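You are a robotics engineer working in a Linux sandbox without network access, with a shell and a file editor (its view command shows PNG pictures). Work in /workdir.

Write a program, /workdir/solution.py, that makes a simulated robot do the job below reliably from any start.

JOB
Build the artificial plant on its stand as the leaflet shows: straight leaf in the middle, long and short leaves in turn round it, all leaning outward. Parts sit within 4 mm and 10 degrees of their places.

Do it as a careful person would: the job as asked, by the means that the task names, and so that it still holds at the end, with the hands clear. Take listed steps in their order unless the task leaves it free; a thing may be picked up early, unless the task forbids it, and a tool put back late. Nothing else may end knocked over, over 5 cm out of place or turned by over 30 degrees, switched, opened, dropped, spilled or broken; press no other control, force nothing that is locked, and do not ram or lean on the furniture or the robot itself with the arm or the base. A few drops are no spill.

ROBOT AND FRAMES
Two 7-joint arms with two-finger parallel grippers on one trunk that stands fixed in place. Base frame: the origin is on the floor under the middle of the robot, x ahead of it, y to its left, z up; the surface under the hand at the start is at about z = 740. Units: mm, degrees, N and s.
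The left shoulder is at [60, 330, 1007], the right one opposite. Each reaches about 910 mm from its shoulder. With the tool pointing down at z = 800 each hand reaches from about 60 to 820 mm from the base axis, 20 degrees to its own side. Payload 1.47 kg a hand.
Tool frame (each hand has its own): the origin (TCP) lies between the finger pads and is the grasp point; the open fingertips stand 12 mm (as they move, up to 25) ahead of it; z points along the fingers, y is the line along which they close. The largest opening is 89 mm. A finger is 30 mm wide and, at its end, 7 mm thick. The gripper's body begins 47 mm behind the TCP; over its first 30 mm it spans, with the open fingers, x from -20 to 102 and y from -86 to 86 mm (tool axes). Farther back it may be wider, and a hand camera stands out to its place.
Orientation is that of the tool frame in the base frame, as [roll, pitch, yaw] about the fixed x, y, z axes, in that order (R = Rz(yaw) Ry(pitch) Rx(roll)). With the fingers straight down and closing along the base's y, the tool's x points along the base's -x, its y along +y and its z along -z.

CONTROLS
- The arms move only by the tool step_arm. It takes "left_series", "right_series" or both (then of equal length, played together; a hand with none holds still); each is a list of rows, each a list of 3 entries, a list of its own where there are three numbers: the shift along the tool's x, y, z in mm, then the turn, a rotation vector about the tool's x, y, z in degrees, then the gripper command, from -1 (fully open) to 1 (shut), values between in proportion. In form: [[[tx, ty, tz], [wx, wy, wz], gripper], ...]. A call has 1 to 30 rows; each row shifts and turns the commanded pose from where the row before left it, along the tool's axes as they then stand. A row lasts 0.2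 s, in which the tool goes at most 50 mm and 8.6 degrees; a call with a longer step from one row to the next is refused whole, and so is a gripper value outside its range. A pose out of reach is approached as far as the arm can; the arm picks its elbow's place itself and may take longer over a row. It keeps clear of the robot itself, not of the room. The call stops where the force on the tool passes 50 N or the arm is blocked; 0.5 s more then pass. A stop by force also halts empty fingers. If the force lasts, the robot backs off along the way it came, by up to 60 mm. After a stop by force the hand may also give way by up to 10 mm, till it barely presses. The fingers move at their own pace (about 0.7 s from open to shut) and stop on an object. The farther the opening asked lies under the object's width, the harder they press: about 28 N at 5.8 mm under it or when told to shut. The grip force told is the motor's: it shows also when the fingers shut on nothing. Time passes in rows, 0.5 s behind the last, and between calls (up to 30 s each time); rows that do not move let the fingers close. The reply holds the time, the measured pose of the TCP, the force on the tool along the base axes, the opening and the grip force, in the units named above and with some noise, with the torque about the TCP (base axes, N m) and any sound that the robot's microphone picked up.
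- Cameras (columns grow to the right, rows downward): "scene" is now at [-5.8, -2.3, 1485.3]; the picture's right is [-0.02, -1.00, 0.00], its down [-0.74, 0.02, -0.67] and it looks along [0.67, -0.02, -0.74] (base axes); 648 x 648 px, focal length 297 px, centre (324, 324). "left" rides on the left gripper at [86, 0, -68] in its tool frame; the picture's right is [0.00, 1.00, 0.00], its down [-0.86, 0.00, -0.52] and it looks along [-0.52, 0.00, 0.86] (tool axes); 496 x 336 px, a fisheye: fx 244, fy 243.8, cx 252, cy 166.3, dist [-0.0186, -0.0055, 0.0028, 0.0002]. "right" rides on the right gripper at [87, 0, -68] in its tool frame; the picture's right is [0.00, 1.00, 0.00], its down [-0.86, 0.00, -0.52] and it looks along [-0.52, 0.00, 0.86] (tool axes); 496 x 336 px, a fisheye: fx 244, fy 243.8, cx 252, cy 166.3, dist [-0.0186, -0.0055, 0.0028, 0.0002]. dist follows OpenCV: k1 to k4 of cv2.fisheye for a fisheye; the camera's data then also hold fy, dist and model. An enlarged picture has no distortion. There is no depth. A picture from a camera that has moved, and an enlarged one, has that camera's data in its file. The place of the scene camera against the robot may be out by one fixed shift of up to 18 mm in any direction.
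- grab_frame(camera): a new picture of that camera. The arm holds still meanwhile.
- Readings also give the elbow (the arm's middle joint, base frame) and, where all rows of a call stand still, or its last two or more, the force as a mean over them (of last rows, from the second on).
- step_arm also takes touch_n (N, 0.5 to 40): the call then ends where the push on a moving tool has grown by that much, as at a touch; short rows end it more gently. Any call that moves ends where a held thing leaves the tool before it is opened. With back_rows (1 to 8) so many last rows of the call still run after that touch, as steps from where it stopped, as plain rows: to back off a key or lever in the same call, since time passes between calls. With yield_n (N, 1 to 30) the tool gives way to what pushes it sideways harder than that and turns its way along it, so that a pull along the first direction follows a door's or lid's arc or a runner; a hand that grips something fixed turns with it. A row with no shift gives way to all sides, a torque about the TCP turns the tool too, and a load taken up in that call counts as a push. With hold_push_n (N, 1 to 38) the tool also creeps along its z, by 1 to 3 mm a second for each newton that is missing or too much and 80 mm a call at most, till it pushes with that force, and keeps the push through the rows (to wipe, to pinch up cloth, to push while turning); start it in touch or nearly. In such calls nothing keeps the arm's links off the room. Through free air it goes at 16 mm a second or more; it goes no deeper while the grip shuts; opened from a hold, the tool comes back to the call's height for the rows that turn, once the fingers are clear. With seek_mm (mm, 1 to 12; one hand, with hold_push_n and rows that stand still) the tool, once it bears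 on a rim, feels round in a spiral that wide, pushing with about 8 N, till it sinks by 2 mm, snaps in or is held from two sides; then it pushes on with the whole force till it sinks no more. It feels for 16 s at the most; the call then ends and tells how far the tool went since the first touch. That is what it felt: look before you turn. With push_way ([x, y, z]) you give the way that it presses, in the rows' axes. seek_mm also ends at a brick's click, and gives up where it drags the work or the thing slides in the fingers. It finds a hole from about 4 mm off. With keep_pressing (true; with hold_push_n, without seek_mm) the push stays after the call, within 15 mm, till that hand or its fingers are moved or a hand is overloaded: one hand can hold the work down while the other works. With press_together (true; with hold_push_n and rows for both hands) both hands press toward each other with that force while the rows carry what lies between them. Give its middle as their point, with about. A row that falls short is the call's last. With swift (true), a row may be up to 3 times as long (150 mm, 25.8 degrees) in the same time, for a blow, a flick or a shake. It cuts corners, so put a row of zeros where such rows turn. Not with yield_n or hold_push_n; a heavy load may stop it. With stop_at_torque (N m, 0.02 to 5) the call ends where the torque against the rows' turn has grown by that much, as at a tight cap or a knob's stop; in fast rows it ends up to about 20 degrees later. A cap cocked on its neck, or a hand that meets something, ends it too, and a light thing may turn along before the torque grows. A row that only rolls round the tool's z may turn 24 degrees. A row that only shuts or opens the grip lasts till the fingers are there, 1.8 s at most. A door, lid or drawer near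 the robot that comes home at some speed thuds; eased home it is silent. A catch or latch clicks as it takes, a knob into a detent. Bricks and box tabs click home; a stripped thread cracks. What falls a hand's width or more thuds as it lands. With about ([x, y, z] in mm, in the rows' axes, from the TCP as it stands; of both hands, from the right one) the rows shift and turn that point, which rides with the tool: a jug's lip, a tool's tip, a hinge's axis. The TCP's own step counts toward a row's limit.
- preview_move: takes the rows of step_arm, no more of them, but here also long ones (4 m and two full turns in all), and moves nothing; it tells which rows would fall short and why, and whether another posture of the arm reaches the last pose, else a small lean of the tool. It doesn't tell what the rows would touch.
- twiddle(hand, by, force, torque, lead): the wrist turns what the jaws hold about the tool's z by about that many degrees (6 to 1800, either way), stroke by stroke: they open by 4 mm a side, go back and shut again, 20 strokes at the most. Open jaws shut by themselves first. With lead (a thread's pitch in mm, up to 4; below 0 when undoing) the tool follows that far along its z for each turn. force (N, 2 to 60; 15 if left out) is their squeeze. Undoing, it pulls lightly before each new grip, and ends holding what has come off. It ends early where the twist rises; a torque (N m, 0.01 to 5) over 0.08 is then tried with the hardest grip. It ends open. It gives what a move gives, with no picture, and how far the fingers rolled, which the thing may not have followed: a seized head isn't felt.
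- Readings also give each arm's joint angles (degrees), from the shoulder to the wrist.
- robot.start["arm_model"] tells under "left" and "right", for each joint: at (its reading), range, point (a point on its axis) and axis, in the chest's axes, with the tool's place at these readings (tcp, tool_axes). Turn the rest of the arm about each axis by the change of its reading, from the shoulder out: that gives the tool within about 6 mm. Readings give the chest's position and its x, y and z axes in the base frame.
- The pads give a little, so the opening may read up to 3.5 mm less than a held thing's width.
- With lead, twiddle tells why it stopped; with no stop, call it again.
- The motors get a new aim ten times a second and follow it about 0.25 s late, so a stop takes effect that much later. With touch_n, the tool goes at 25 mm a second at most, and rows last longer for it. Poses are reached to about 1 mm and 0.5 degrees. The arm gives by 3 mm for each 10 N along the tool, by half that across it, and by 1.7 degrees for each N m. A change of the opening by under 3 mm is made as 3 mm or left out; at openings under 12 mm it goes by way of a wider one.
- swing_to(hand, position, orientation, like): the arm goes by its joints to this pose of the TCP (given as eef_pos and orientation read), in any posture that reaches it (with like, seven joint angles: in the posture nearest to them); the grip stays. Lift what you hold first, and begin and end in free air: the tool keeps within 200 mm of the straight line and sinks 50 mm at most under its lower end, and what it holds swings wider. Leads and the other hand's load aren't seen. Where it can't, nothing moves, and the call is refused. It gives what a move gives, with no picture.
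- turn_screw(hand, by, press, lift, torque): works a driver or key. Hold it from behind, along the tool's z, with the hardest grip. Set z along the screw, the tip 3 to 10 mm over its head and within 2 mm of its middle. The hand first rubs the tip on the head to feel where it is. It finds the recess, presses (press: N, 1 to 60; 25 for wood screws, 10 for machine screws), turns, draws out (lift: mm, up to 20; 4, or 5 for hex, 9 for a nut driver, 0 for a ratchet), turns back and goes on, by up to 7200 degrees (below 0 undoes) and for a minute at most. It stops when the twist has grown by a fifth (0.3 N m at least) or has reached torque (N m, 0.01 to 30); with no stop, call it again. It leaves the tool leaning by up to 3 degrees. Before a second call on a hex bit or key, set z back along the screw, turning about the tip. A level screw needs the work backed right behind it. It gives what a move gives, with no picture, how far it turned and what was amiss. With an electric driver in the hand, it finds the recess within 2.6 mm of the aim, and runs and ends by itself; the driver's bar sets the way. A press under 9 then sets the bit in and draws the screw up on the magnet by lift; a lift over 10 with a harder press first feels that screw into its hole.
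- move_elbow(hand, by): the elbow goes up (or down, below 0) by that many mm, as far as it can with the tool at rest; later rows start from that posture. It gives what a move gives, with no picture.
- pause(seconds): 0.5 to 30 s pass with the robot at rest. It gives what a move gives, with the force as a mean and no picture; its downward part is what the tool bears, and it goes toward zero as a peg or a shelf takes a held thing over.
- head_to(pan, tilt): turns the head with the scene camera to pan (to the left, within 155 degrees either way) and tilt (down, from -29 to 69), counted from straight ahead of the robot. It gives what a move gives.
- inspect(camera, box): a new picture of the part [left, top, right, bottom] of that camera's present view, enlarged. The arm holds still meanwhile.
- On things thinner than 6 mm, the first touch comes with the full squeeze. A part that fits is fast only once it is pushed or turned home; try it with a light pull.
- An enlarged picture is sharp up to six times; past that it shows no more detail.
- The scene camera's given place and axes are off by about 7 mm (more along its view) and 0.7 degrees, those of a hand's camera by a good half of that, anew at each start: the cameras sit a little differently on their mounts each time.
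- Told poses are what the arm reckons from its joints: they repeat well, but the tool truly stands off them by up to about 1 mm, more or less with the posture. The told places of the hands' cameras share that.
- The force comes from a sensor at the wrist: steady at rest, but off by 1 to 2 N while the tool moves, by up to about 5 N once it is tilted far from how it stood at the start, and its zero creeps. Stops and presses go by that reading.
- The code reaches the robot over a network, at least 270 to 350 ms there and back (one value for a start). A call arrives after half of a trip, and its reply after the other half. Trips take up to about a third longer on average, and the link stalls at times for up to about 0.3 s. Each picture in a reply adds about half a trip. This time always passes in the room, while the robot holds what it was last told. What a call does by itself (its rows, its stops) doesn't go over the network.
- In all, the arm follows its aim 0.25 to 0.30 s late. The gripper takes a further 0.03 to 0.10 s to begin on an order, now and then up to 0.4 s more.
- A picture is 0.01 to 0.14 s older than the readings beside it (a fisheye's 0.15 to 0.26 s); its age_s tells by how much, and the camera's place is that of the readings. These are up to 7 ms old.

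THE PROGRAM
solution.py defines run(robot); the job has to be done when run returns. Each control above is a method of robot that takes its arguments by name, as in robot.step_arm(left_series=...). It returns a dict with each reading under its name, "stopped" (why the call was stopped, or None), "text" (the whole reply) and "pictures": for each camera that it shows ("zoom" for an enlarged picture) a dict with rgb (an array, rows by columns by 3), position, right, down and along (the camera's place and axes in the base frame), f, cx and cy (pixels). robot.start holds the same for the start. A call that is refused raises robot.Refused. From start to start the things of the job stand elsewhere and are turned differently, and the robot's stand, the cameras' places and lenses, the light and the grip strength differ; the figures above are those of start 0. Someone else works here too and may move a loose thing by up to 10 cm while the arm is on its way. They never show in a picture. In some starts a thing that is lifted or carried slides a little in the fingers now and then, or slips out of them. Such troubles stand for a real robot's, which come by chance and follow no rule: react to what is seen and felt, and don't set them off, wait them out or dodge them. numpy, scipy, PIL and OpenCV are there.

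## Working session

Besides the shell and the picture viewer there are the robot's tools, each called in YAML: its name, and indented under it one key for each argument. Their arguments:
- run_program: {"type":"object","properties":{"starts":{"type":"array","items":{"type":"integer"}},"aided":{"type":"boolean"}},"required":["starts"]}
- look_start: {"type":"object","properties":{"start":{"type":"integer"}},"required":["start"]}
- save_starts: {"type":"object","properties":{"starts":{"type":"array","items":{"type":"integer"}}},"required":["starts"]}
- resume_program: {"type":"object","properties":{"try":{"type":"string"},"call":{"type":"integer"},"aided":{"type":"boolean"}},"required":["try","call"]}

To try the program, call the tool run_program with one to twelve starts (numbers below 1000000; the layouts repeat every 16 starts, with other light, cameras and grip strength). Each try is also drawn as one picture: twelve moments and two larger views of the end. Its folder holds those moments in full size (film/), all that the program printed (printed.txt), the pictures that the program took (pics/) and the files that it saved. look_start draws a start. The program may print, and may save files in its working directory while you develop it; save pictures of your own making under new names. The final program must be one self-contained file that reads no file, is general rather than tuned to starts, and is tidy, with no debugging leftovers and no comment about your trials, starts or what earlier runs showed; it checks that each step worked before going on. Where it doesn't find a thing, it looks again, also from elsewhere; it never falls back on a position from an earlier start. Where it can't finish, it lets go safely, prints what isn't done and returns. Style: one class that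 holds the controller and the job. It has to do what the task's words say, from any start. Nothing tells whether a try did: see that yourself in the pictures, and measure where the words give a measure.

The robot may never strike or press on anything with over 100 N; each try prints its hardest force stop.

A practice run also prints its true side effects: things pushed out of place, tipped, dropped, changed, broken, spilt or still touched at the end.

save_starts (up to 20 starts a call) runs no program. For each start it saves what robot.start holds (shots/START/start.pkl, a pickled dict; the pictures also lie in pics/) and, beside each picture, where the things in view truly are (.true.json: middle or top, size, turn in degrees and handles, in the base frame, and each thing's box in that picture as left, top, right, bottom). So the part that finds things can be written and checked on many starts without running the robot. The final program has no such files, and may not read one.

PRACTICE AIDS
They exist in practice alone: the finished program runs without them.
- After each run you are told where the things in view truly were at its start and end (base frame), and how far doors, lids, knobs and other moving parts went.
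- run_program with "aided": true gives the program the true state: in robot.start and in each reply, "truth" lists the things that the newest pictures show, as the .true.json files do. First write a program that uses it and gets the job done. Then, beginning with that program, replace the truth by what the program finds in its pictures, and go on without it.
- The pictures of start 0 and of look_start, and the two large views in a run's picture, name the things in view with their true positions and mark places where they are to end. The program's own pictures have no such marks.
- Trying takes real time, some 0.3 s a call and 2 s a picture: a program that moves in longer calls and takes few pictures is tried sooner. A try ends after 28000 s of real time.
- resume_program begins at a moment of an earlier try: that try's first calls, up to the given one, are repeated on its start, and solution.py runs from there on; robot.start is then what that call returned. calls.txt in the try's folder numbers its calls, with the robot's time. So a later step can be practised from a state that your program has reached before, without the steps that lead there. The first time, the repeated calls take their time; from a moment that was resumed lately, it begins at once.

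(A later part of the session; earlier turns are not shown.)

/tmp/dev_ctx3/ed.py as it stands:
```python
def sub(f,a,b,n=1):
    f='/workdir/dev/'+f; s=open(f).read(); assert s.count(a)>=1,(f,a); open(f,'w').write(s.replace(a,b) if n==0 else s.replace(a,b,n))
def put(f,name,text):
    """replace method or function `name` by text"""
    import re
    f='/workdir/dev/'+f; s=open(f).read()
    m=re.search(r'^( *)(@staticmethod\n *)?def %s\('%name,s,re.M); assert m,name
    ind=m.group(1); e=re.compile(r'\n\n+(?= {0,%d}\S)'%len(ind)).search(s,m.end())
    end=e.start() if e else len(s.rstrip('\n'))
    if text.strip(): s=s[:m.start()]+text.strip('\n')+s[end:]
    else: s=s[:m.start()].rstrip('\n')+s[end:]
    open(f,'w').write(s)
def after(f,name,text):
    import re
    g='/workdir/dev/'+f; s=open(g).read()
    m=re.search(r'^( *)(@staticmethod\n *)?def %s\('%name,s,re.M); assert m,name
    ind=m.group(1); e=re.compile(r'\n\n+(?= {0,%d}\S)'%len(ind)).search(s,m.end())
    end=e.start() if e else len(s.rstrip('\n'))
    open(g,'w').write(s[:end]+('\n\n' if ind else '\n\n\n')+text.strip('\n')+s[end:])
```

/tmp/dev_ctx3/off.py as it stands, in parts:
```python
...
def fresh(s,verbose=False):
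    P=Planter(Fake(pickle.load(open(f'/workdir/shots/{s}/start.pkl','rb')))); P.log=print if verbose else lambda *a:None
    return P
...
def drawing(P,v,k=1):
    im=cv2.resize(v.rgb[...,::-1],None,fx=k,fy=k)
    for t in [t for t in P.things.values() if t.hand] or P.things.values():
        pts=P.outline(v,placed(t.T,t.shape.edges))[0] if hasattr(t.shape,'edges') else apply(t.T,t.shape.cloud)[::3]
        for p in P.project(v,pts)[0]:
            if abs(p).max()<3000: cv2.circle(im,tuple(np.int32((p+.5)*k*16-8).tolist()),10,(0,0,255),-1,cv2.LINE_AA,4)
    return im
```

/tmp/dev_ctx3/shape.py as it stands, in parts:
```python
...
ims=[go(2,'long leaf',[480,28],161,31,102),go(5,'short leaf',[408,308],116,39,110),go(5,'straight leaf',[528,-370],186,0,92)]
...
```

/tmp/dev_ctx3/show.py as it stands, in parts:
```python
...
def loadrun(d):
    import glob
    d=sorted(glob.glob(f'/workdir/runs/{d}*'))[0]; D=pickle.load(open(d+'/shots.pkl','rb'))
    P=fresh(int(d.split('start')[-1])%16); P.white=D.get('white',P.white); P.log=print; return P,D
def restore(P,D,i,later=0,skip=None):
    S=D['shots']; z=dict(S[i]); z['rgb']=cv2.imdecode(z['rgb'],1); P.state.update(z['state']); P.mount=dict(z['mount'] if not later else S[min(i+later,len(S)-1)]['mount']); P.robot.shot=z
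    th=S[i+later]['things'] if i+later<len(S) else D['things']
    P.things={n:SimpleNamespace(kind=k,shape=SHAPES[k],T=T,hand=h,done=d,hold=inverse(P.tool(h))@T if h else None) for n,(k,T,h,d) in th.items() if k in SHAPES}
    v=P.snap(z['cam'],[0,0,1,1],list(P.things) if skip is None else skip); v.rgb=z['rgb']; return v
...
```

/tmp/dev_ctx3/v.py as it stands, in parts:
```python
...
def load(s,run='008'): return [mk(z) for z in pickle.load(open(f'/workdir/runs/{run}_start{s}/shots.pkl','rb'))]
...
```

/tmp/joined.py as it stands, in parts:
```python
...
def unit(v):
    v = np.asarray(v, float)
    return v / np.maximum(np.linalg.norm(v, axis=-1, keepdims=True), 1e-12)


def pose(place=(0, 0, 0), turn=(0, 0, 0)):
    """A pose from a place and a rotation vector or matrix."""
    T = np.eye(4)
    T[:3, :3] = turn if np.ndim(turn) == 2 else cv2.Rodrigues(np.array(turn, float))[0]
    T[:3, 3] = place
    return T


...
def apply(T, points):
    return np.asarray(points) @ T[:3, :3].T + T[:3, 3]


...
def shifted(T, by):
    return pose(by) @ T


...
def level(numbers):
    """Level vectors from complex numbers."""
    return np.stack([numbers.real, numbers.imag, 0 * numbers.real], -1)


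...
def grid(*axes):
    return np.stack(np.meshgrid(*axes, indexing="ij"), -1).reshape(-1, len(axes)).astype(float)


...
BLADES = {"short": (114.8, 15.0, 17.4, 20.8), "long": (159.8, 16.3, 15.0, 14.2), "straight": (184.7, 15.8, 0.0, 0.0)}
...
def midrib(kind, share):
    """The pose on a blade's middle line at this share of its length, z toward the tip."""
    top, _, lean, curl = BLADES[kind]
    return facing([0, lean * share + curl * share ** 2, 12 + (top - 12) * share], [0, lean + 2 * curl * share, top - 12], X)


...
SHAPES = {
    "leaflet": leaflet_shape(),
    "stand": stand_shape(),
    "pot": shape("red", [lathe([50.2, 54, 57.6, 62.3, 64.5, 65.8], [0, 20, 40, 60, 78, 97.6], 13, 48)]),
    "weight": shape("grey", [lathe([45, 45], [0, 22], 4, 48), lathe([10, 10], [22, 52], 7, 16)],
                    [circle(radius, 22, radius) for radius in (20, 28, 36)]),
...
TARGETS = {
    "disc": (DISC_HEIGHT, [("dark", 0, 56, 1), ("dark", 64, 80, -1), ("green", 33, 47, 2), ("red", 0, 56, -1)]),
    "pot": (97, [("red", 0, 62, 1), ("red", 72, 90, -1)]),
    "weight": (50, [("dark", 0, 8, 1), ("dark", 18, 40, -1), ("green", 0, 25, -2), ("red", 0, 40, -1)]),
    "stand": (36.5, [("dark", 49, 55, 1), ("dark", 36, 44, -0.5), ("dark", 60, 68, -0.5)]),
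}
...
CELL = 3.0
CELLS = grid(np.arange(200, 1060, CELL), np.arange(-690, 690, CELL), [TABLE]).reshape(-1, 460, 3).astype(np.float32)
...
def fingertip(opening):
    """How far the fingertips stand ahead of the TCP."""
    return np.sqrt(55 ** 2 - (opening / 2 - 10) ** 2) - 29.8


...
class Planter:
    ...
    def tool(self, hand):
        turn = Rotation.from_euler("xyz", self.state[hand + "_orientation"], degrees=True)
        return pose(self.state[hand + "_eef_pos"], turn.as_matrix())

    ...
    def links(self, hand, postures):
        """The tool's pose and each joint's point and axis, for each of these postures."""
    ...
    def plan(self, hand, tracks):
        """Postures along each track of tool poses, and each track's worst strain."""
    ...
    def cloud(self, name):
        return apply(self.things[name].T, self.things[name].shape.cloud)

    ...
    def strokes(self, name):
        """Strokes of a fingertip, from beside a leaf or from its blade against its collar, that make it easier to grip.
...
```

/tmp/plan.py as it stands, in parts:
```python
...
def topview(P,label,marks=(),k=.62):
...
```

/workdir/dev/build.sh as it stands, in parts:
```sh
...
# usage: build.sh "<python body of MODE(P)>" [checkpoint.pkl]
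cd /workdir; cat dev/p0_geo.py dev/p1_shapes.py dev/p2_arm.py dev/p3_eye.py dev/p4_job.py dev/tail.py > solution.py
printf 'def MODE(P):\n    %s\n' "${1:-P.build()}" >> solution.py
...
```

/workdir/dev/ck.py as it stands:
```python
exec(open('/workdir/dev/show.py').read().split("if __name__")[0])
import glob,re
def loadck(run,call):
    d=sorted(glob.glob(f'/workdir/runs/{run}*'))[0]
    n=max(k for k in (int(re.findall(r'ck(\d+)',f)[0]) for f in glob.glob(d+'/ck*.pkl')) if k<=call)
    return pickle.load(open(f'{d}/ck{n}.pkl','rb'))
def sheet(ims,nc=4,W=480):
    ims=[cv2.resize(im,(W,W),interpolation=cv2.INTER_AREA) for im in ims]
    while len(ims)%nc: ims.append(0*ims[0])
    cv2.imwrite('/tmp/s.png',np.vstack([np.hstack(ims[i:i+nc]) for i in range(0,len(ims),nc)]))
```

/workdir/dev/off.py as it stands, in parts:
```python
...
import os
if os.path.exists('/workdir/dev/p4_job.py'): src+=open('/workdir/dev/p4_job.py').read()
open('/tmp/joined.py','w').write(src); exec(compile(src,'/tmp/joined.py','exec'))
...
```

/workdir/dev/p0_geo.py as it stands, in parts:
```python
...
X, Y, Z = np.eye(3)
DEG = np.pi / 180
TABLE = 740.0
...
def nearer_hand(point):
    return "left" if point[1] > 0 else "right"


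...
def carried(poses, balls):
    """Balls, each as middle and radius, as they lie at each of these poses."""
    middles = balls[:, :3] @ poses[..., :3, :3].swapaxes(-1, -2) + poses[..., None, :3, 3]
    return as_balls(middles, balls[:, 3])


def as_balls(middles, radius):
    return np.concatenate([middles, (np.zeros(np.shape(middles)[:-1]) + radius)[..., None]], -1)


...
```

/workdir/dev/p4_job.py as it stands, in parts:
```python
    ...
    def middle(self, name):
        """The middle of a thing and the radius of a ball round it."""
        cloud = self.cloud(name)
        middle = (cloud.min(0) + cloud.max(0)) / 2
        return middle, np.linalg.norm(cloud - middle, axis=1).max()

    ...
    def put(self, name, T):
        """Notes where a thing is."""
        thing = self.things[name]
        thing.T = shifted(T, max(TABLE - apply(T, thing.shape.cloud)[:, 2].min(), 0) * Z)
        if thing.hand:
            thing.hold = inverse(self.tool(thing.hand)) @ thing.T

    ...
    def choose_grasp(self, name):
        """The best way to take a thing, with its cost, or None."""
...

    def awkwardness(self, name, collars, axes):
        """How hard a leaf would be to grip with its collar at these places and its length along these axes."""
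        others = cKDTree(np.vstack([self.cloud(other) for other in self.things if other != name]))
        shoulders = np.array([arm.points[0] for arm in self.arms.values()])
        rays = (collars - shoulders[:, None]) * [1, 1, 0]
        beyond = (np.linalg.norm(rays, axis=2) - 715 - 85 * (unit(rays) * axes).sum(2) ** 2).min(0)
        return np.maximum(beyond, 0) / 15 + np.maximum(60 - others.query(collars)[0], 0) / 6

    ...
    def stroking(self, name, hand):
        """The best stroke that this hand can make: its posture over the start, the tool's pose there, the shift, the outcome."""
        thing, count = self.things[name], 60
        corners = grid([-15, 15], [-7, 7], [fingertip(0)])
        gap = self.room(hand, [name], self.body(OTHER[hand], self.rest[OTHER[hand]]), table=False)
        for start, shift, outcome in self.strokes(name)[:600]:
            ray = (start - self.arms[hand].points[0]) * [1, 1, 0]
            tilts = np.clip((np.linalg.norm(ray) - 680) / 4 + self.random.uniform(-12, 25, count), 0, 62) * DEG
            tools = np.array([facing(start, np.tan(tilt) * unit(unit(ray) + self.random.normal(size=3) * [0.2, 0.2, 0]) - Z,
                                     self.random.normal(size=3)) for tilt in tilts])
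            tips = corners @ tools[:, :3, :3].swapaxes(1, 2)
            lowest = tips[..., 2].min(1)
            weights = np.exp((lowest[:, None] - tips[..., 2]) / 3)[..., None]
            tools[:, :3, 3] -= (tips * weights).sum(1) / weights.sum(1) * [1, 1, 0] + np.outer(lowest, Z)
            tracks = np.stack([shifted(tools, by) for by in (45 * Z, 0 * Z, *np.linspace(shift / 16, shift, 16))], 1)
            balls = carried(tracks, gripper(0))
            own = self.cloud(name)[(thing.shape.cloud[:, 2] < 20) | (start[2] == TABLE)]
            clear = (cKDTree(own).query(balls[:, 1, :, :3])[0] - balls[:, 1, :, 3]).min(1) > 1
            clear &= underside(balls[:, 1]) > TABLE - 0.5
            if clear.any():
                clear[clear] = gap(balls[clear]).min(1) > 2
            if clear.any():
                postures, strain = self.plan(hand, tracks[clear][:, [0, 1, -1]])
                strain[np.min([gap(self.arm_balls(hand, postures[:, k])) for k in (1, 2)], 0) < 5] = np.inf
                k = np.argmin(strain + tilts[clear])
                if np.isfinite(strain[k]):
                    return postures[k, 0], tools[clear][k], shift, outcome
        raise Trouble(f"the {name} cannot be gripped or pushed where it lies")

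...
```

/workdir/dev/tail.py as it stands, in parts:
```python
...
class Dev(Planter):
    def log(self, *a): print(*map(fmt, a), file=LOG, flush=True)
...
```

```bash
cd /workdir; export OMP_NUM_THREADS=1 OPENBLAS_NUM_THREADS=1; dev/seg 020_start16 573 596 170; dev/lg 016_start0 | grep "^push\|TROUBLE\|^grasp" | cut -c1-150; cat /tmp/t3.py
```

```text
 #573 shot 144 left
refit long leaf 2 2 0.57 [-0. -0.8 2.9] 3.22
== advance [straight] @ 573
 #574 step l 14 [ 328.8 500.4 1150.6] [ 26 -39 -35 112 -22 101 -7] w 27.9 F [ 1.6 -0.6 -1.2] off 1.40 0.30 
 #575 swin l 0 [ 330.1 499.6 1150. ] [-31 -28 -1 113 -1 95 -32] w 27.9 F [ 1.3 -0.7 -0.9] 
 #576 step r 28 [ 812.7 -534. 907.3] [-10 51 -16 63 46 47 -11] w 30.7 F [ 0.5 -0.4 -0.4] off 1.01 0.27 
 #577 shot 145 right
 #578 step r 12 [ 827.8 -433.2 910.4] [ 15 50 -31 70 12 35 -37] w 30.7 F [ 0.3 -0.4 -0.6] off 0.69 0.22 
 #579 shot 146 right
leaf 0.54 0 2264 1356 [ 910. -477. 753.] [-0.5 -0.9 -0. ] 2 straight 0.61
== push [straight leaf 1] @ 579
push straight leaf 1 [ 888.1 -448.6 767.7] [ 14.4 -99. 0. ] [ 0.7 -0.3 -0.6] [-42.5 -69.2 0. ] [ -9.9 66.5 0. 58.3 -54.4 10.1 67.3]
 #580 step r 1 [ 827.9 -432.7 910.7] [ 15 50 -30 70 12 35 -37] w 0.0 F [ 0.3 -0.1 -0.6] 
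 #581 step r 8 [ 845.2 -450. 895.4] [ 18 58 -38 67 17 31 -8] w 0.0 F [ 0.7 0.4 -0.4] off 0.70 0.16 
 #582 step r 13 [ 888.1 -449.1 812.8] [ 10 71 -28 62 30 5 10] w 0.0 F [-0.1 -0.3 -0.8] off 0.54 0.06 
 #583 swin r 0 [ 888.5 -448.4 812.6] [ -9 66 -2 59 -52 9 67] w 0.0 F [ 0.8 -0.5 -0.8] 
 #584 step r 1 [ 887.4 -448.8 812.9] [ -9 66 -1 59 -51 10 66] w 0.0 F [ 0.3 0.3 -0.7] off 0.81 0.31 
 #585 step r 4 [ 888.1 -448.7 782.9] [ -8 71 -3 56 -51 8 67] w 0.0 F [-0.1 0.2 -0.9] off 0.28 0.29 
 #586 step r 20 T [ 887.4 -448.6 767.7] [ -8 73 -5 54 -51 7 68] w 0.0 F [ 0.7 0.1 -0.1] stopped in row 17 (right hand): the force on the tool changed by as much as was as
 #587 step r 30 [ 900.4 -536.2 767.6] [-18 86 11 33 -42 14 41] w 0.0 F [-0.2 2.2 3.5] 
 #588 step r 4 [ 902.2 -547.4 767.5] [-18 92 14 22 -37 18 33] w 0.0 F [-0.2 2.2 2.7] off 0.29 0.15 
 #589 step r 4 [ 901.6 -548.5 810.1] [-20 80 12 38 -42 15 39] w 0.0 F [ 0.5 -0.1 -0.6] off 2.71 0.20 
 #590 step r 1 [ 901.6 -548.4 810.2] [-20 80 12 38 -42 15 39] w 40.0 F [ 0.6 -0.3 -0.8] 
== advance [straight] @ 590
 #591 step r 6 [ 844.7 -464.5 970. ] [-16 48 17 62 -43 43 14] w 40.0 F [ 0.5 -0.1 -0.4] off 0.91 0.37 
 #592 shot 147 right
 #593 step r 16 [ 818.2 -603.3 897.2] [-48 61 42 65 -8 28 0] w 40.0 F [ 0.1 -0.6 -0.3] off 0.96 0.15 
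 #594 swin r 0 [ 818.6 -603.8 897.8] [-25 54 1 62 46 36 -26] w 40.0 F [ 0.6 -0.5 -0.6] 
 #595 shot 148 right
leaf 0.54 0 3606 1184 [ 930. -539. 755.] [ 0.5 0.9 -0.1] 2 straight 0.57
== push [straight leaf 1] @ 595
TROUBLE the straight leaf 1 cannot be gripped or pushed where it lies @ 595
 #596 step l 1 [ 329.9 499.9 1150.1] [-30 -28 -1 113 -1 95 -32] w 27.9 F [ 1.2 -0.6 -1.3] off 0.10 0.00 
push straight leaf 1 [ 906.1 -537.4 767.2] [-47. 64.7 -0. ] [ 0.7 -0.3 -0.6] [ 15.4 -13.3 0. ] [-15. 78.7 0. 40.7 -33.3 9.6 80.4]
push straight leaf 1 [ 918.9 -347.3 763.6] [-18.3 -88.1 -0. ] [ 0.7 -0. -0.7] [-23.2 -60.5 0. ] [-1.2 74.7 0. 44.7 2.3 16.4 79.6]
grasp straight leaf 1 right 2.52 29.00 [ 0.5 -0.1 -0.8] [ -8.3 55. 0. 72.1 1.2 19.5 -14. ]
push short leaf 2 [926.1 308.2 768.7] [ -63.3 -113.5 -0. ] [ 0.7 0. -0.7] [-24.5 -75.9 0. ] [ 1.4 77.1 0. 40.5 -13.3 16.8 -1.5]
grasp short leaf 2 left 3.02 29.00 [ 0.6 -0.2 -0.8] [ 10.7 59.5 0. 68.4 9.5 13. -12.3]
TROUBLE the short leaf 2 was not brought to its place
grasp short leaf 2 left 0.54 29.00 [ 0. -0. -1.] [ 1.3 43.4 0. 76.7 0.7 59.6 10.2]
exec(open('/tmp/plan.py').read().split("if __name__")[0])
P=fresh(0)
for x,y in((330,0),(350,0),(400,0),(350,40),(420,-40)):
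  o=[]
  for kind in BLADES:
    for hand in SIDE:
      best=[]
      for yaw in (0,30,60,90):
        tools=(pose([x,y,868],yaw*DEG*Z)@leaf_seats(kind))[:,None]@blade_grasps(kind)
        tools=tools.reshape(-1,4,4)
        s=P.plan(hand,np.stack([shifted(tools,ENTRY[kind]*Z),tools,tools@pose(-55*Z)],1))[1].reshape(3,2).min(1)
        best.append(s.max() if kind!='straight' else s.min())
      o.append(f"{kind[:2]}{hand[0]} {max(best):.1f}")
  print(x,y,o)
ims=[]
for s in map(int,sys.argv[1].split(',')):
    P=fresh(s); P.things,P.inset=pickle.load(open(f'/tmp/things{s}.pkl','rb')); P.floor=TABLE
    for t in P.things.values(): t.shape=SHAPES.get(t.kind,t.shape)
    for k in TARGETS: P.things.pop(k,None)
    for n,t in list(P.things.items()):
        if t.kind in BLADES:
            for k in range(5):
                t0=time.time(); g=P.choose_grasp(n)
                if g:
                    if k or g.cost>4: print(s,n,'grasp after',k,'cost %.1f'%g.cost,g.opening,'gap %.0f'%P.hands_gap(t.kind,g.pose[None]).max())
                    break
                try: q,tool,shift,out=P.stroking(n,nearer_hand(P.middle(n)[0]))
                except Trouble as e: print(s,e); break
                print(s,n,'collar',t.T[:3,3],'axis',t.T[:3,2],'| tip',apply(tool,fingertip(0)*Z),'shift',shift[:2],'z',tool[:3,2],'->',out[:3,3],out[:3,2],'%.0fs'%(time.time()-t0)); t.T=out
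```

```bash
cd /workdir; export OMP_NUM_THREADS=1 OPENBLAS_NUM_THREADS=1; cat > /tmp/a.py <<'F'
exec(open('/workdir/dev/ck.py').read()); exec(open('/tmp/plan.py').read().split("\n",1)[1].split("if __name__")[0])
P,D=loadrun('020_start16'); ims=[drawing(P,restore(P,D,i,1)) for i in (146,147)]
for c in (579,595):
    P.things=loadck('020_start16',c)['things']; t=P.things['straight leaf 1']; print(t.T[:3,3],t.T[:3,2],t.T[:3,1]); im=topview(P,str(c),k=1.)[:450,850:1300].copy()
    ims.append(im)
sheet(ims,4,400)
ins=loadck('020_start16',579)['inset']; c=CELLS[ins>0]; print(c.min(0),c.max(0))
F
python /tmp/a.py
```

```text
[ 942.6 -423.4  747.8] [-0.5 -0.9 -0. ] [ 0.2 -0.1 -1. ]
[ 956.2 -487.7  750.1] [-0.4 -0.9 -0. ] [-0.2  0.   1. ]
[ 251. -690.  740.] [1058.  597.  740.]
```

View /tmp/s.png

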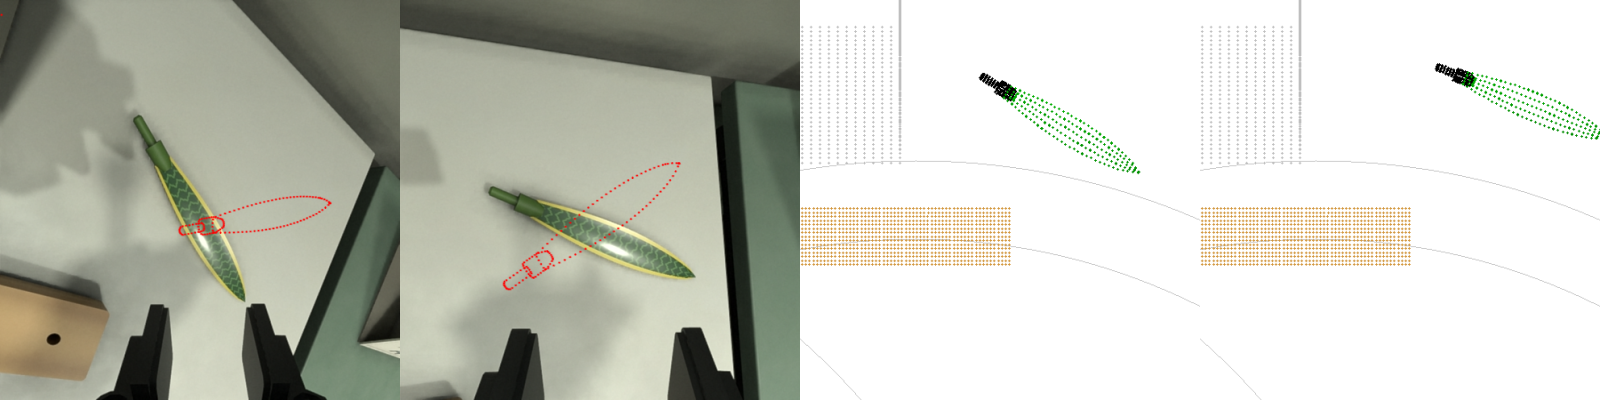

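```bash
cd /workdir; awk '/def (drag|push)\(/{f=1} f{print; n++} n>34{exit}' runs/015_start0/solution.py | cut -c1-170; for s in 0 1; do dev/lg 015_start$s | grep "^push\|^drag\|TROUBLE\|^leaf 0.5.* 2 \(short\|straight\|long\)" | cut -c1-130 | head -16; done
```

```text
    def drag(self, name):
        """Presses a fingertip on a leaf that cannot be gripped where it lies, and draws it to where it can."""
        thing, middle, count = self.things[name], self.middle(name)[0], 300
        hand = nearer_hand(middle)
        self.park(OTHER[hand])
        shares, tilts = self.random.uniform(0.1, 0.7, count), self.random.uniform(12, 66, count) * DEG
        bearings = np.arctan2(*(middle - self.arms[hand].points[0])[1::-1]) + self.random.normal(size=count) * 0.25 / tilts
        tools = np.array([facing((thing.T @ midrib(thing.kind, share))[:3, 3], np.tan(tilt) * heading(bearing) - Z, Z)
                          for share, tilt, bearing in zip(shares, tilts, bearings)]) @ pose([15, 0, -fingertip(0)])
        cost = self.plan(hand, tools[:, None])[1] + tilts + 4 * abs(shares - 0.3)
        tools = tools[np.argsort(cost)[:min(np.isfinite(cost).sum(), 60)]]
        self.require(len(tools), f"the {name} is out of reach")
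        gap = self.room(hand, [other for other in self.things if other == name or self.cloud(other)[:, 2].max() < TABLE + 15], table=False)
        for way, _ in zip(self.drag_ways(name, hand), range(40)):
            tracks = np.stack([shifted(tools, by) for by in (40 * Z, *way, way[-1] + 40 * Z)], 1)
            tracks = tracks[gap(carried(tracks, gripper(0))).min(1) > 2]
            postures, strain = self.plan(hand, tracks) if len(tracks) else (None, [np.inf])
            if np.isfinite(strain).any():
                break
        else:
            raise Trouble(f"the {name} cannot be drawn out of its corner")
        k = np.argmax(np.isfinite(strain))
        tool = tracks[k, 1]
        self.log("drag", name, way[11], way[-1], tool[:3, 2], np.degrees(postures[k, 1]))
        self.jaws(hand, 0)
        self.require(self.travel(hand, postures[k, 0], tracks[k, 0]), f"the way to the {name} is blocked")
        self.move(hand, shifted(tool, (TABLE - apply(tool, [-15, 0, fingertip(0)])[2]) * Z), 1.5, touch_n=3)
        start = self.aim[hand]
        self.follow(hand, [shifted(start, by) for by in way[[11, -1]]], 8, hold_push_n=5, push_way=(-tool[2, :3]).tolist())
        self.put(name, shifted(thing.T, (self.tool(hand) - start)[:3, 3] * [1, 1, 0]))
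        self.move(hand, shifted(self.tool(hand), 40 * Z), 12)
        self.jaws(hand, 40)

    # The steps of the job

drag short leaf 1 [-76.9 213.3 -0. ] [-197.2 128.8 -0. ] [ 0.7 -0.2 -0.7] [ 7.5 81.5 0. 38.8 14.4 14.8 -17.5]
TROUBLE the short leaf 1 is not where it was seen
drag short leaf 1 [-29.4 106. 0. ] [-208.7 131.2 0. ] [ 0.7 -0.2 -0.7] [ 5.6 80.3 0. 38.9 16.3 19. -21.2]
TROUBLE the short leaf 1 is not where it was seen
drag short leaf 1 [-46.4 95.3 -0. ] [-207. 119.2 0. ] [ 0.7 -0.4 -0.6] [ 0.9 81.2 0. 36.9 63.4 26.5 -79.7]
TROUBLE the short leaf 1 is not where it was seen
drag short leaf 1 [-73.4 71.9 0. ] [-200.1 138.6 0. ] [ 0.7 -0.2 -0.7] [ 1.9 78.2 0. 42.5 30.5 18.4 -38.8]
TROUBLE the short leaf 1 is not where it was seen
drag short leaf 1 [-162. 155.1 -0. ] [-195.9 174.5 0. ] [ 0.6 -0.1 -0.8] [ 1.6 78.2 0. 41.6 8.5 20.4 -11.5]
TROUBLE the short leaf 1 is not where it was seen
drag short leaf 1 [-21.8 36.3 -0. ] [-188.7 132.9 0. ] [ 0.7 -0.4 -0.6] [ -0.6 77.7 0. 42.1 59.1 25.4 -75.8]
TROUBLE the short leaf 1 is not where it was seen
drag short leaf 3 [39.7 96.6 0. ] [-82.9 178.4 0. ] [ 0.3 0.2 -0.9] [ 6.5 61.7 0. 60.4 -22.1 43.1 56.4]
TROUBLE the short leaf 3 is not where it was seen
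TROUBLE the fingers met something on their way to the long leaf 3
TROUBLE the disc has moved
TROUBLE the straight leaf 1 was not brought to its place
TROUBLE the disc has moved
TROUBLE the disc has moved
```

```bash
cd /workdir; export OMP_NUM_THREADS=1 OPENBLAS_NUM_THREADS=1; cat > /tmp/strokes.py <<'F'
exec(open('/workdir/dev/ck.py').read())
data=[]
for d in sorted(glob.glob('/workdir/runs/01[678]_*')+glob.glob('/workdir/runs/02*')):
    L=open(d+'/log.txt').read().split('\n'); S=None
    for i,l in enumerate(L):
        m=re.match(r'push (\w+ leaf \d) (.*)',l)
        if not m: continue
        call=int([x for x in L[:i] if x.startswith('== push')][-1].split('@')[1]); v=[np.array(x.split(),float) for x in re.findall(r'\[([^\]]*)\]',m.group(2))]
        ck=pickle.load(open(f'{d}/ck{call}.pkl','rb')); T0=ck['things'][m.group(1)].T
        S=S or pickle.load(open(d+'/shots.pkl','rb'))['shots']; P=fresh(0)
        hand='left' if v[0][1]>0 else 'right'; tool=P.links(hand,np.radians(v[4])[None])[0][0]; tool[:3,3]=v[0]
        later=[z for z in S if z['call']>call+5]; kind=m.group(1).split()[0]
        if len(later)<3: continue
        c=[t[1] for n,t in later[2]['things'].items() if t[0]==kind]; T1=min(c,key=lambda T:np.linalg.norm((T-T0)[:3,3]-v[3]))
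        data.append((d[-11:],kind,T0,tool,v[1],T1)); 
        ang=lambda T:np.degrees(np.arctan2(T[1,2],T[0,2]))
        low=apply(tool,grid([-15,15],[0],[fingertip(0)])); low=low[low[:,2].argmin()] if np.ptp(low[:,2])>2 else low.mean(0)
        u=unit(T0[:3,2]*[1,1,0]); n=np.cross(Z,u); loc=lambda p:np.array([p@u,p@n])
        print(d[-11:],kind,'yz',T0[2,1].round(1),'z',T0[2,3].round(),'finger',loc(low-T0[:3,3]),'shift',loc(v[1]),'pred',loc(v[3]),'real',loc((T1-T0)[:3,3]),'turn',((ang(T1)-ang(T0)+180)%360-180).round())
pickle.dump(data,open('/tmp/strokes.pkl','wb'))
F
python /tmp/strokes.py
```

```text
Traceback (most recent call last):
  File "/tmp/strokes.py", line 14, in <module>
    c=[t[1] for n,t in later[2]['things'].items() if t[0]==kind]; T1=min(c,key=lambda T:np.linalg.norm((T-T0)[:3,3]-v[3]))
                                                                     ~~~^^^^^^^^^^^^^^^^^^^^^^^^^^^^^^^^^^^^^^^^^^^^^^^^^^
ValueError: min() iterable argument is empty
```

```bash
cd /workdir; export OMP_NUM_THREADS=1 OPENBLAS_NUM_THREADS=1; sed -i 's/; T1=min(c/\n        if not c: continue\n        T1=min(c/' /tmp/strokes.py; python /tmp/strokes.py
```

```text
/016_start0 short yz 0.9 z 752.0 finger [-53.5   8.5] shift [116.5 -57.6] pred [ 77.  -20.7] real [ 88.9 -22.6] turn 79.0
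/016_start1 short yz 0.9 z 752.0 finger [140.   -2.2] shift [-156.9   31.3] pred [-113.7  -42.8] real [47.5 43.3] turn -75.0
/016_start1 short yz 0.9 z 753.0 finger [-36.1 -17.2] shift [77.  63.8] pred [52.7 46. ] real [63.7 51.2] turn -26.0
/016_start3 short yz 0.9 z 752.0 finger [32.2  0. ] shift [-51.4  31. ] pred [-48.   31.1] real [-45.5  17.4] turn 20.0
/016_start3 short yz 0.9 z 752.0 finger [ 11.7 -17.6] shift [45.9 38.7] pred [41.  31.5] real [45.4 38.1] turn 10.0
/016_start3 short yz 0.9 z 752.0 finger [ 14.5 -23.2] shift [51.8 47.2] pred [45.2 38.3] real [23.6 25.1] turn -1.0
/016_start7 short yz 0.9 z 752.0 finger [ 2.7 18.8] shift [  4.9 -59.8] pred [ 18.  -60.4] real [  6.5 -60.8] turn 20.0
018_start25 long yz 1.0 z 750.0 finger [42.4 -2.9] shift [-157.2  -29.7] pred [-144.9  -28.9] real [-134.1  -12.8] turn -7.0
018_start29 long yz 1.0 z 747.0 finger [29.1 29. ] shift [  81.4 -137.7] pred [ 83.5 -82.9] real [  27.  -195.5] turn 31.0
018_start29 short yz 0.9 z 752.0 finger [36.6 -0.1] shift [-159.5   12.3] pred [-155.6   14.7] real [-182.3    2.5] turn -2.0
018_start29 short yz 0.9 z 752.0 finger [35.8 -0.2] shift [-89.6   8.7] pred [-85.6  10.2] real [-65.6 -13.1] turn 60.0
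020_start16 short yz 0.9 z 752.0 finger [28.1  4.2] shift [-146.9  -63.4] pred [-143.7  -65.9] real [ -81.8 -103.3] turn 37.0
020_start16 short yz 0.9 z 752.0 finger [43.9 26.8] shift [ -88.3 -133.4] pred [-21.1 -98.6] real [ -70.6 -129.4] turn 23.0
020_start16 straight yz -1.0 z 748.0 finger [ 46.6 -24.9] shift [76.9 64. ] pred [81.2 -0.1] real [47.8 45.2] turn 9.0
020_start17 short yz 0.9 z 752.0 finger [-31.7 -15.7] shift [66.9 60.2] pred [47.2 47.1] real [-57.8  28.8] turn -66.0
020_start17 short yz 0.9 z 752.0 finger [45.1 22.3] shift [ -53.2 -107.6] pred [-55.9 -91. ] real [ -38.7 -136.7] turn 59.0
020_start17 short yz 0.9 z 753.0 finger [31.8 -0.8] shift [-99.2  12. ] pred [-94.9   8.3] real [-70.5  -7.5] turn 32.0
020_start18 long yz -0.9 z 749.0 finger [39.8 -5.4] shift [-57.6 -16.7] pred [-44.6 -14.2] real [-197.3   -9.1] turn 1.0
020_start18 long yz -0.8 z 749.0 finger [46.  -2.2] shift [-159.9    2.9] pred [-147.     2.2] real [342.6 416.5] turn -41.0
020_start19 short yz 0.9 z 752.0 finger [ 33.9 -25.7] shift [31.1 39.2] pred [23.9  7.1] real [20.2 28. ] turn -1.0
020_start19 short yz 0.9 z 752.0 finger [32.1 -0. ] shift [-60.3  35.5] pred [-56.9  35.9] real [-42.8  10.8] turn 29.0
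020_start23 short yz 0.9 z 752.0 finger [ 4.7 16.9] shift [ 27.9 -53.1] pred [ 35.4 -54.7] real [ 35.5 -57.2] turn 54.0
020_start26 short yz 0.9 z 752.0 finger [133.5  -2.5] shift [-49.7   4.9] pred [-46.1  -1.6] real [-41.4 -18.7] turn 14.0
```

```bash
cd /workdir; export OMP_NUM_THREADS=1 OPENBLAS_NUM_THREADS=1; cat > /tmp/fitpush.py <<'F'
exec(open('/workdir/dev/ck.py').read())
data=pickle.load(open('/tmp/strokes.pkl','rb')); bad={1,8,14,17,18}
plane=np.array([1,1j,0])
def sim(kind,T,tool,sh,share,gyr,cone,thick):
    shape=SHAPES[kind]; centre=apply(T,midrib(kind,share)[:3,3]); rim=(apply(T,shape.cloud)[::3]-centre)@plane
    low=apply(tool,grid([-15,15],[0],[fingertip(0)])); low=low[low[:,2].argmin()] if np.ptp(low[:,2])>2 else low.mean(0)
    start=(low-centre)@plane; L=np.linalg.norm(sh); way=sh@plane/L; on=abs(rim-start).min()<10
    passed=1e3*on*(shape.cloud[::3,2]>20); shift,turn=0j,1+0j
    for step in range(1,int(L/2)+1):
        finger=(start+2*step*way-shift)/turn; arm=rim[(abs(rim-finger)+passed).argmin()]; normal=(arm-finger)/abs(arm-finger)
        force=gyr**2*way/turn+arm*(way/turn*arm.conjugate()).real
        force=normal*np.exp(1j*np.clip(np.angle(force/normal),-cone,cone)); spin=(force*arm.conjugate()).imag/gyr**2
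        amount=max(thick-abs(arm-finger),0)/max(((force+1j*spin*arm)/normal).real,.5)
        shift,turn=shift+amount*force*turn,turn*np.exp(1j*amount*spin)
    return pose(centre+level(np.array(shift)),np.angle(turn)*Z)@shifted(T,-centre)
res=[]
for par in grid([.05,.12,.2,.3],[25,35,50,70],[.3,.45,.7,1.],[9]):
    e=[]
    for i,(d,kind,T0,tool,sh,T1) in enumerate(data):
        if i in bad: continue
        T=sim(kind,T0,tool,sh,*par); e.append(np.mean([np.linalg.norm((apply(T,p)-apply(T1,p))[:2]) for p in (0*Z,60*Z)]))
    res.append((np.mean(e),par,np.round(e)))
res.sort(key=lambda r:r[0])
for r in res[:8]+[r for r in res if tuple(r[1][:3]) in((.2,35,.45),(.2,25,.45),(.2,70,.7))]: print(round(r[0],1),r[1]*[100,1,100,1],r[2])
F
python /tmp/fitpush.py
```

```text
26.2 [20. 50. 45.  9.] [ 21.  15.  17.   8.  25.   7.  14.  34.  27.  64.   7.  24. 126.  26.   8.  18.  16.  13.]
26.2 [12. 50. 70.  9.] [ 20.  15.   9.   5.  28.   3.  13.  34.  30.  64.  16.  25. 126.  26.   9.  15.  19.  13.]
26.6 [20. 50. 70.  9.] [ 21.  15.  11.   7.  28.   6.  14.  34.  30.  64.  17.  24. 126.  26.   8.  18.  16.  13.]
26.7 [20. 70. 70.  9.] [ 34.   8.  11.   6.  29.   2.  14.  34.  30.  64.  18.  21. 126.  26.   8.  17.  21.  13.]
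26.7 [30. 70. 70.  9.] [ 33.   8.  12.   8.  29.   3.  14.  34.  30.  64.  14.  21. 126.  26.   8.  18.  19.  13.]
26.7 [20. 70. 45.  9.] [ 34.   8.  23.   9.  25.   3.  14.  34.  28.  65.   8.  21. 126.  26.   7.  17.  21.  13.]
26.7 [ 20.  50. 100.   9.] [ 20.  15.  11.   7.  28.   6.  14.  34.  30.  64.  17.  24. 126.  26.  10.  18.  16.  13.]
26.8 [30. 50. 70.  9.] [ 22.  15.  13.  11.  30.   8.  14.  34.  31.  64.  14.  21. 126.  26.   7.  20.  13.  12.]
26.7 [20. 70. 70.  9.] [ 34.   8.  11.   6.  29.   2.  14.  34.  30.  64.  18.  21. 126.  26.   8.  17.  21.  13.]
28.9 [20. 35. 45.  9.] [ 11.  24.  13.   9.  25.  17.  14.  34.  27.  64.  46.  31. 126.  28.  14.  19.   8.  12.]
33.2 [20. 25. 45.  9.] [ 14.  36.  14.   9.  28.  28.  14.  34.  29.  64.  77.  39. 126.  29.  22.  20.   3.  12.]
```

```bash
cd /workdir; export OMP_NUM_THREADS=1 OPENBLAS_NUM_THREADS=1; python - <<'F'
exec(open('/workdir/dev/ed.py').read())
put('p4_job.py','awkwardness','''
    def awkwardness(self, name, poses):
        """How hard a leaf would be to grip, and to push on, at each of these poses."""
        others = cKDTree(np.vstack([self.cloud(other) for other in self.things if other != name]))
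        collars, axes = poses[:, :3, 3], poses[:, :3, 2]
        rays = (collars - np.array([arm.points[0] for arm in self.arms.values()])[:, None]) * [1, 1, 0]
        beyond = (np.linalg.norm(rays, axis=2) - 715 - 85 * (unit(rays) * axes).sum(2) ** 2).min(0)
        far = np.linalg.norm(rays + 50 * axes * [1, 1, 0], axis=2).min(0) - 820
        return np.maximum(beyond, 0) / 15 + np.maximum(far, 0) / 5 + np.maximum(60 - others.query(collars)[0], 0) / 6
''')
put('p4_job.py','strokes','''
    def sliding(self, name, starts, ways, on_blade, gyration, cone):
        """A leaf's poses after each 10 mm of a fingertip's strokes; points of the table's plane are complex numbers."""
        thing = self.things[name]
        centre = apply(thing.T, midrib(thing.kind, 0.2)[:3, 3])
        rim, starts = (self.cloud(name)[::3] - centre) @ PLANE, starts - centre @ PLANE
        passed = 1e3 * np.outer(on_blade, thing.shape.cloud[::3, 2] > 20)
        shift, turn = 0 * starts, 1 + 0 * starts
        for step in range(1, 81):
            finger = (starts + 2 * step * ways - shift) / turn
            arm = rim[(abs(rim - finger[:, None]) + passed).argmin(1)]
            normal = (arm - finger) / abs(arm - finger)
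            force = gyration ** 2 * ways / turn + arm * (ways / turn * arm.conj()).real
            force = normal * np.exp(1j * np.clip(np.angle(force / normal), -cone, cone))
            spin = (force * arm.conj()).imag / gyration ** 2
            amount = np.maximum(9 - abs(arm - finger), 0) / np.maximum(((force + 1j * spin * arm) / normal).real, 0.5)
            shift, turn = shift + amount * force * turn, turn * np.exp(1j * amount * spin)
            if step % 5 == 0:
                poses = np.tile(np.eye(4), (len(starts), 1, 1))
                poses[:, :3, :3] = Rotation.from_rotvec(np.outer(np.angle(turn), Z)).as_matrix()
                poses[:, :3, 3] = centre + level(shift)
                yield poses @ shifted(thing.T, -centre)

    def strokes(self, name):
        """Strokes of a fingertip, from beside a leaf or from its blade against its collar, that make it easier to grip.

        Each is given as start, shift and the leaf's pose after it, the best first, judged by two ways of sliding.
        """
        thing, count = self.things[name], 1500
        rim, spot = self.cloud(name)[::3] @ PLANE, apply(thing.T, midrib(thing.kind, 0.2)[:3, 3])
        around = self.random.choice(rim, count) + 40 * np.exp(7j * self.random.random(count))
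        nearest = rim[abs(rim - around[:, None]).argmin(1)]
        on_blade = np.arange(count) < count // 10
        normals = np.where(on_blade, -thing.T[:3, 2] @ PLANE, nearest - around)
        ways = normals / abs(normals) * np.exp(1j * self.random.uniform(-0.9, 0.9, count))
        starts = np.where(on_blade, spot @ PLANE, nearest - ways * self.random.uniform(10, 35, count))
        fixed = cKDTree(np.vstack([self.cloud(key) for key, other in self.things.items() if other.kind not in BLADES]))
        least = min(fixed.query(self.cloud(name)[::15])[0].min() - 3, 8)
        costs = np.outer(np.arange(1, 17) / 8, np.ones(count))
        for gyration, cone in ((35, 0.4), (65, 0.6)):
            outcomes, free = list(self.sliding(name, starts, ways, on_blade, gyration, cone)), True
            for poses, cost in zip(outcomes, costs):
                points = carried(poses, as_balls(thing.shape.cloud[::15], 0))[..., :3]
                free &= fixed.query(points, distance_upper_bound=10)[0].min(1) > least
                free &= ndimage.map_coordinates(self.inset, ((points - CELLS[0, 0])[..., :2] / CELL).T, order=0).min(0) > 15
                idle = np.exp(-np.linalg.norm((poses - thing.T)[:, :3] @ [0, 0, 50, 1], axis=1) / 15)
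                cost += np.where(free, self.awkwardness(name, poses) + 3 * idle, np.inf) / 2
        starts, best = np.where(on_blade[:, None], spot, level(starts) + TABLE * Z), costs.argmin(0)
        return [(starts[k], level(10 * (best[k] + 1) * ways[k]), outcomes[best[k]][k])
                for k in np.argsort(costs.min(0))[:np.isfinite(costs[0]).sum()]]
''')
sub('p0_geo.py','DEG = np.pi','PLANE = np.array([1, 1j, 0])\nDEG = np.pi')
sub('p4_job.py','self.strokes(name)[:600]','self.strokes(name)[:900]')
F
cat > /tmp/t4.py <<'F'
exec(open('/workdir/dev/ck.py').read())
exec(open('/tmp/fitpush.py').read().split("res=[]")[0].split("\n",1)[1])
run=sys.argv[1]
for seed in range(int(sys.argv[2])):
    P=fresh(int(run.split('start')[-1])%16); ck=loadck(run,66); P.things,P.inset=ck['things'],ck['inset']; P.floor=TABLE; P.random=np.random.default_rng(seed)
    for k in TARGETS: P.things.pop(k,None)
    for n,t in list(P.things.items()):
        if t.kind in BLADES and not P.choose_grasp(n):
            par=(P.random.uniform(.12,.3),P.random.uniform(35,75),P.random.uniform(.35,.8),9); o=[]; T0=t.T
            for k in range(7):
                t0=time.time(); g=P.choose_grasp(n)
                if g: o.append('grasp %.1f'%g.cost); break
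                try: q,tool,shift,out=P.stroking(n,nearer_hand(P.middle(n)[0]))
                except Trouble as e: o.append('STUCK'); break
                t.T=sim(t.kind,t.T,tool,shift,*par); o.append(f"{apply(tool,fingertip(0)*Z)[:2].round()}+{shift[:2].round()}->{t.T[:2,3].round()}{t.T[:2,2]} {time.time()-t0:.0f}s")
            print(n,T0[:2,3].round(),T0[:2,2],*o,sep=' | ',flush=True); t.T=T0
F
python /tmp/t4.py 020_start16 4
```

```text
straight leaf 1 | [ 944. -424.] | [-0.5 -0.9] | [ 922. -541.]+[-69.  57.]->[ 941. -431.][-1.  -0.2] 22s | grasp 11.1
short leaf 1 | [920. 261.] | [-0.  -0.9] | [930. 227.]+[-57. 149.]->[859. 408.][ 0.2 -0.9] 2s | [900. 385.]+[-87.  23.]->[766. 408.][ 0.6 -0.7] 2s | grasp 0.9
straight leaf 1 | [ 944. -424.] | [-0.5 -0.9] | [ 914. -555.]+[-129.   55.]->[ 906. -438.][-1.  -0.2] 19s | grasp 3.2
short leaf 1 | [920. 261.] | [-0.  -0.9] | [928. 222.]+[-57. 149.]->[858. 410.][ 0.2 -0.9] 2s | [891. 389.]+[-79. -12.]->[781. 388.][ 0.7 -0.7] 2s | grasp 1.1
straight leaf 1 | [ 944. -424.] | [-0.5 -0.9] | [ 906. -553.]+[-121.   47.]->[ 931. -453.][-1.  -0.2] 21s | grasp 9.0
short leaf 1 | [920. 261.] | [-0.  -0.9] | [927. 219.]+[-54. 151.]->[866. 411.][ 0.1 -0.9] 3s | [899. 383.]+[-89. -11.]->[780. 395.][ 0.4 -0.8] 2s | grasp 1.1
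straight leaf 1 | [ 944. -424.] | [-0.5 -0.9] | [ 909. -548.]+[-127.   29.]->[ 941. -443.][-0.9 -0.3] 25s | grasp 12.6
short leaf 1 | [920. 261.] | [-0.  -0.9] | [924. 221.]+[-59. 149.]->[853. 410.][ 0.3 -0.9] 2s | [890. 379.]+[-70.   6.]->[791. 411.][ 0.5 -0.8] 2s | grasp 1.1
```

```bash
cd /workdir; cat > dev/sum <<'F'
#!/bin/bash
# sum run [from] [to]: one-line summary
/workdir/dev/seg $1 ${2:-0} ${3:-99999} | grep "^==\|TROUBLE\|^grasp\|^inserted\|^real" | grep -v "== advance\|== stack\|== hand_over" | sed -e 's/^\(grasp [a-z]* leaf [0-9] [lr]\)[a-z]* \([0-9.]*\).*/\1 \2/' -e 's/^\(grasp [a-z]* [lr]\)[a-z]* \([0-9.]*\).*/\1 \2/' -e 's/== //' -e 's/ leaf//' | awk '{printf "%s | ", $0} END {print ""}'
F
chmod +x dev/sum; dev/sum 020_start18
```

```text
survey [0] @ 0 | survey [70] @ 77 | grasp stand r 0.21 | grasp pot l 0.15 | grasp weight l 0.39 | grasp disc r 0.47 | grasp short l 2 | insert [short 2] @ 288 | inserted -0.49 | grasp short l 1 | insert [short 1] @ 344 | inserted -0.52 | grasp short l 3 | insert [short 3] @ 396 | inserted -0.90 | grasp long l 2 | insert [long 2] @ 468 | inserted -1.01 | grasp long l 3 | TROUBLE the long 3 has moved @ 506 | survey [70] @ 509 | grasp long l 3 | TROUBLE the long 3 has moved @ 583 | survey [70] @ 586 | grasp long l 3 | TROUBLE the long 3 has moved @ 657 | survey [70] @ 660 | grasp long l 3 | insert [long 3] @ 749 | inserted -0.92 | push [long 1] @ 786 | push [long 1] @ 799 | grasp long l 1 | TROUBLE the other hand could not come to it @ 855 | survey [70] @ 859 | grasp long l 1 | insert [long 1] @ 914 | inserted -0.22 | grasp straight l 1 | insert [straight 1] @ 965 | inserted -0.11 | TROUBLE the straight 1 is not where it was thought to be @ 998 | survey [70] @ 1002 | survey [70] @ 1034 | grasp straight l 1 | TROUBLE the straight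 1 has moved @ 1086 | survey [70] @ 1091 | TROUBLE the straight 1 is not where it was thought to be @ 1143 | survey [70] @ 1147 | TROUBLE the straight 1 is not where it was thought to be @ 1208 | survey [70] @ 1211 | survey [70] @ 1249 | TROUBLE no straight was found @ 1295 | survey [70] @ 1299 | survey [70] @ 1336 | TROUBLE no straight was found @ 1380 | survey [70] @ 1383 | survey [70] @ 1422 | TROUBLE no straight was found @ 1462 | survey [70] @ 1465 | survey [70] @ 1516 | TROUBLE no straight was found @ 1553 | survey [70] @ 1557 | survey [70] @ 1595 | TROUBLE no straight was found @ 1636 | real 2918.27 cpu 560.91 sim 3805.70 calls 1639 | 
```

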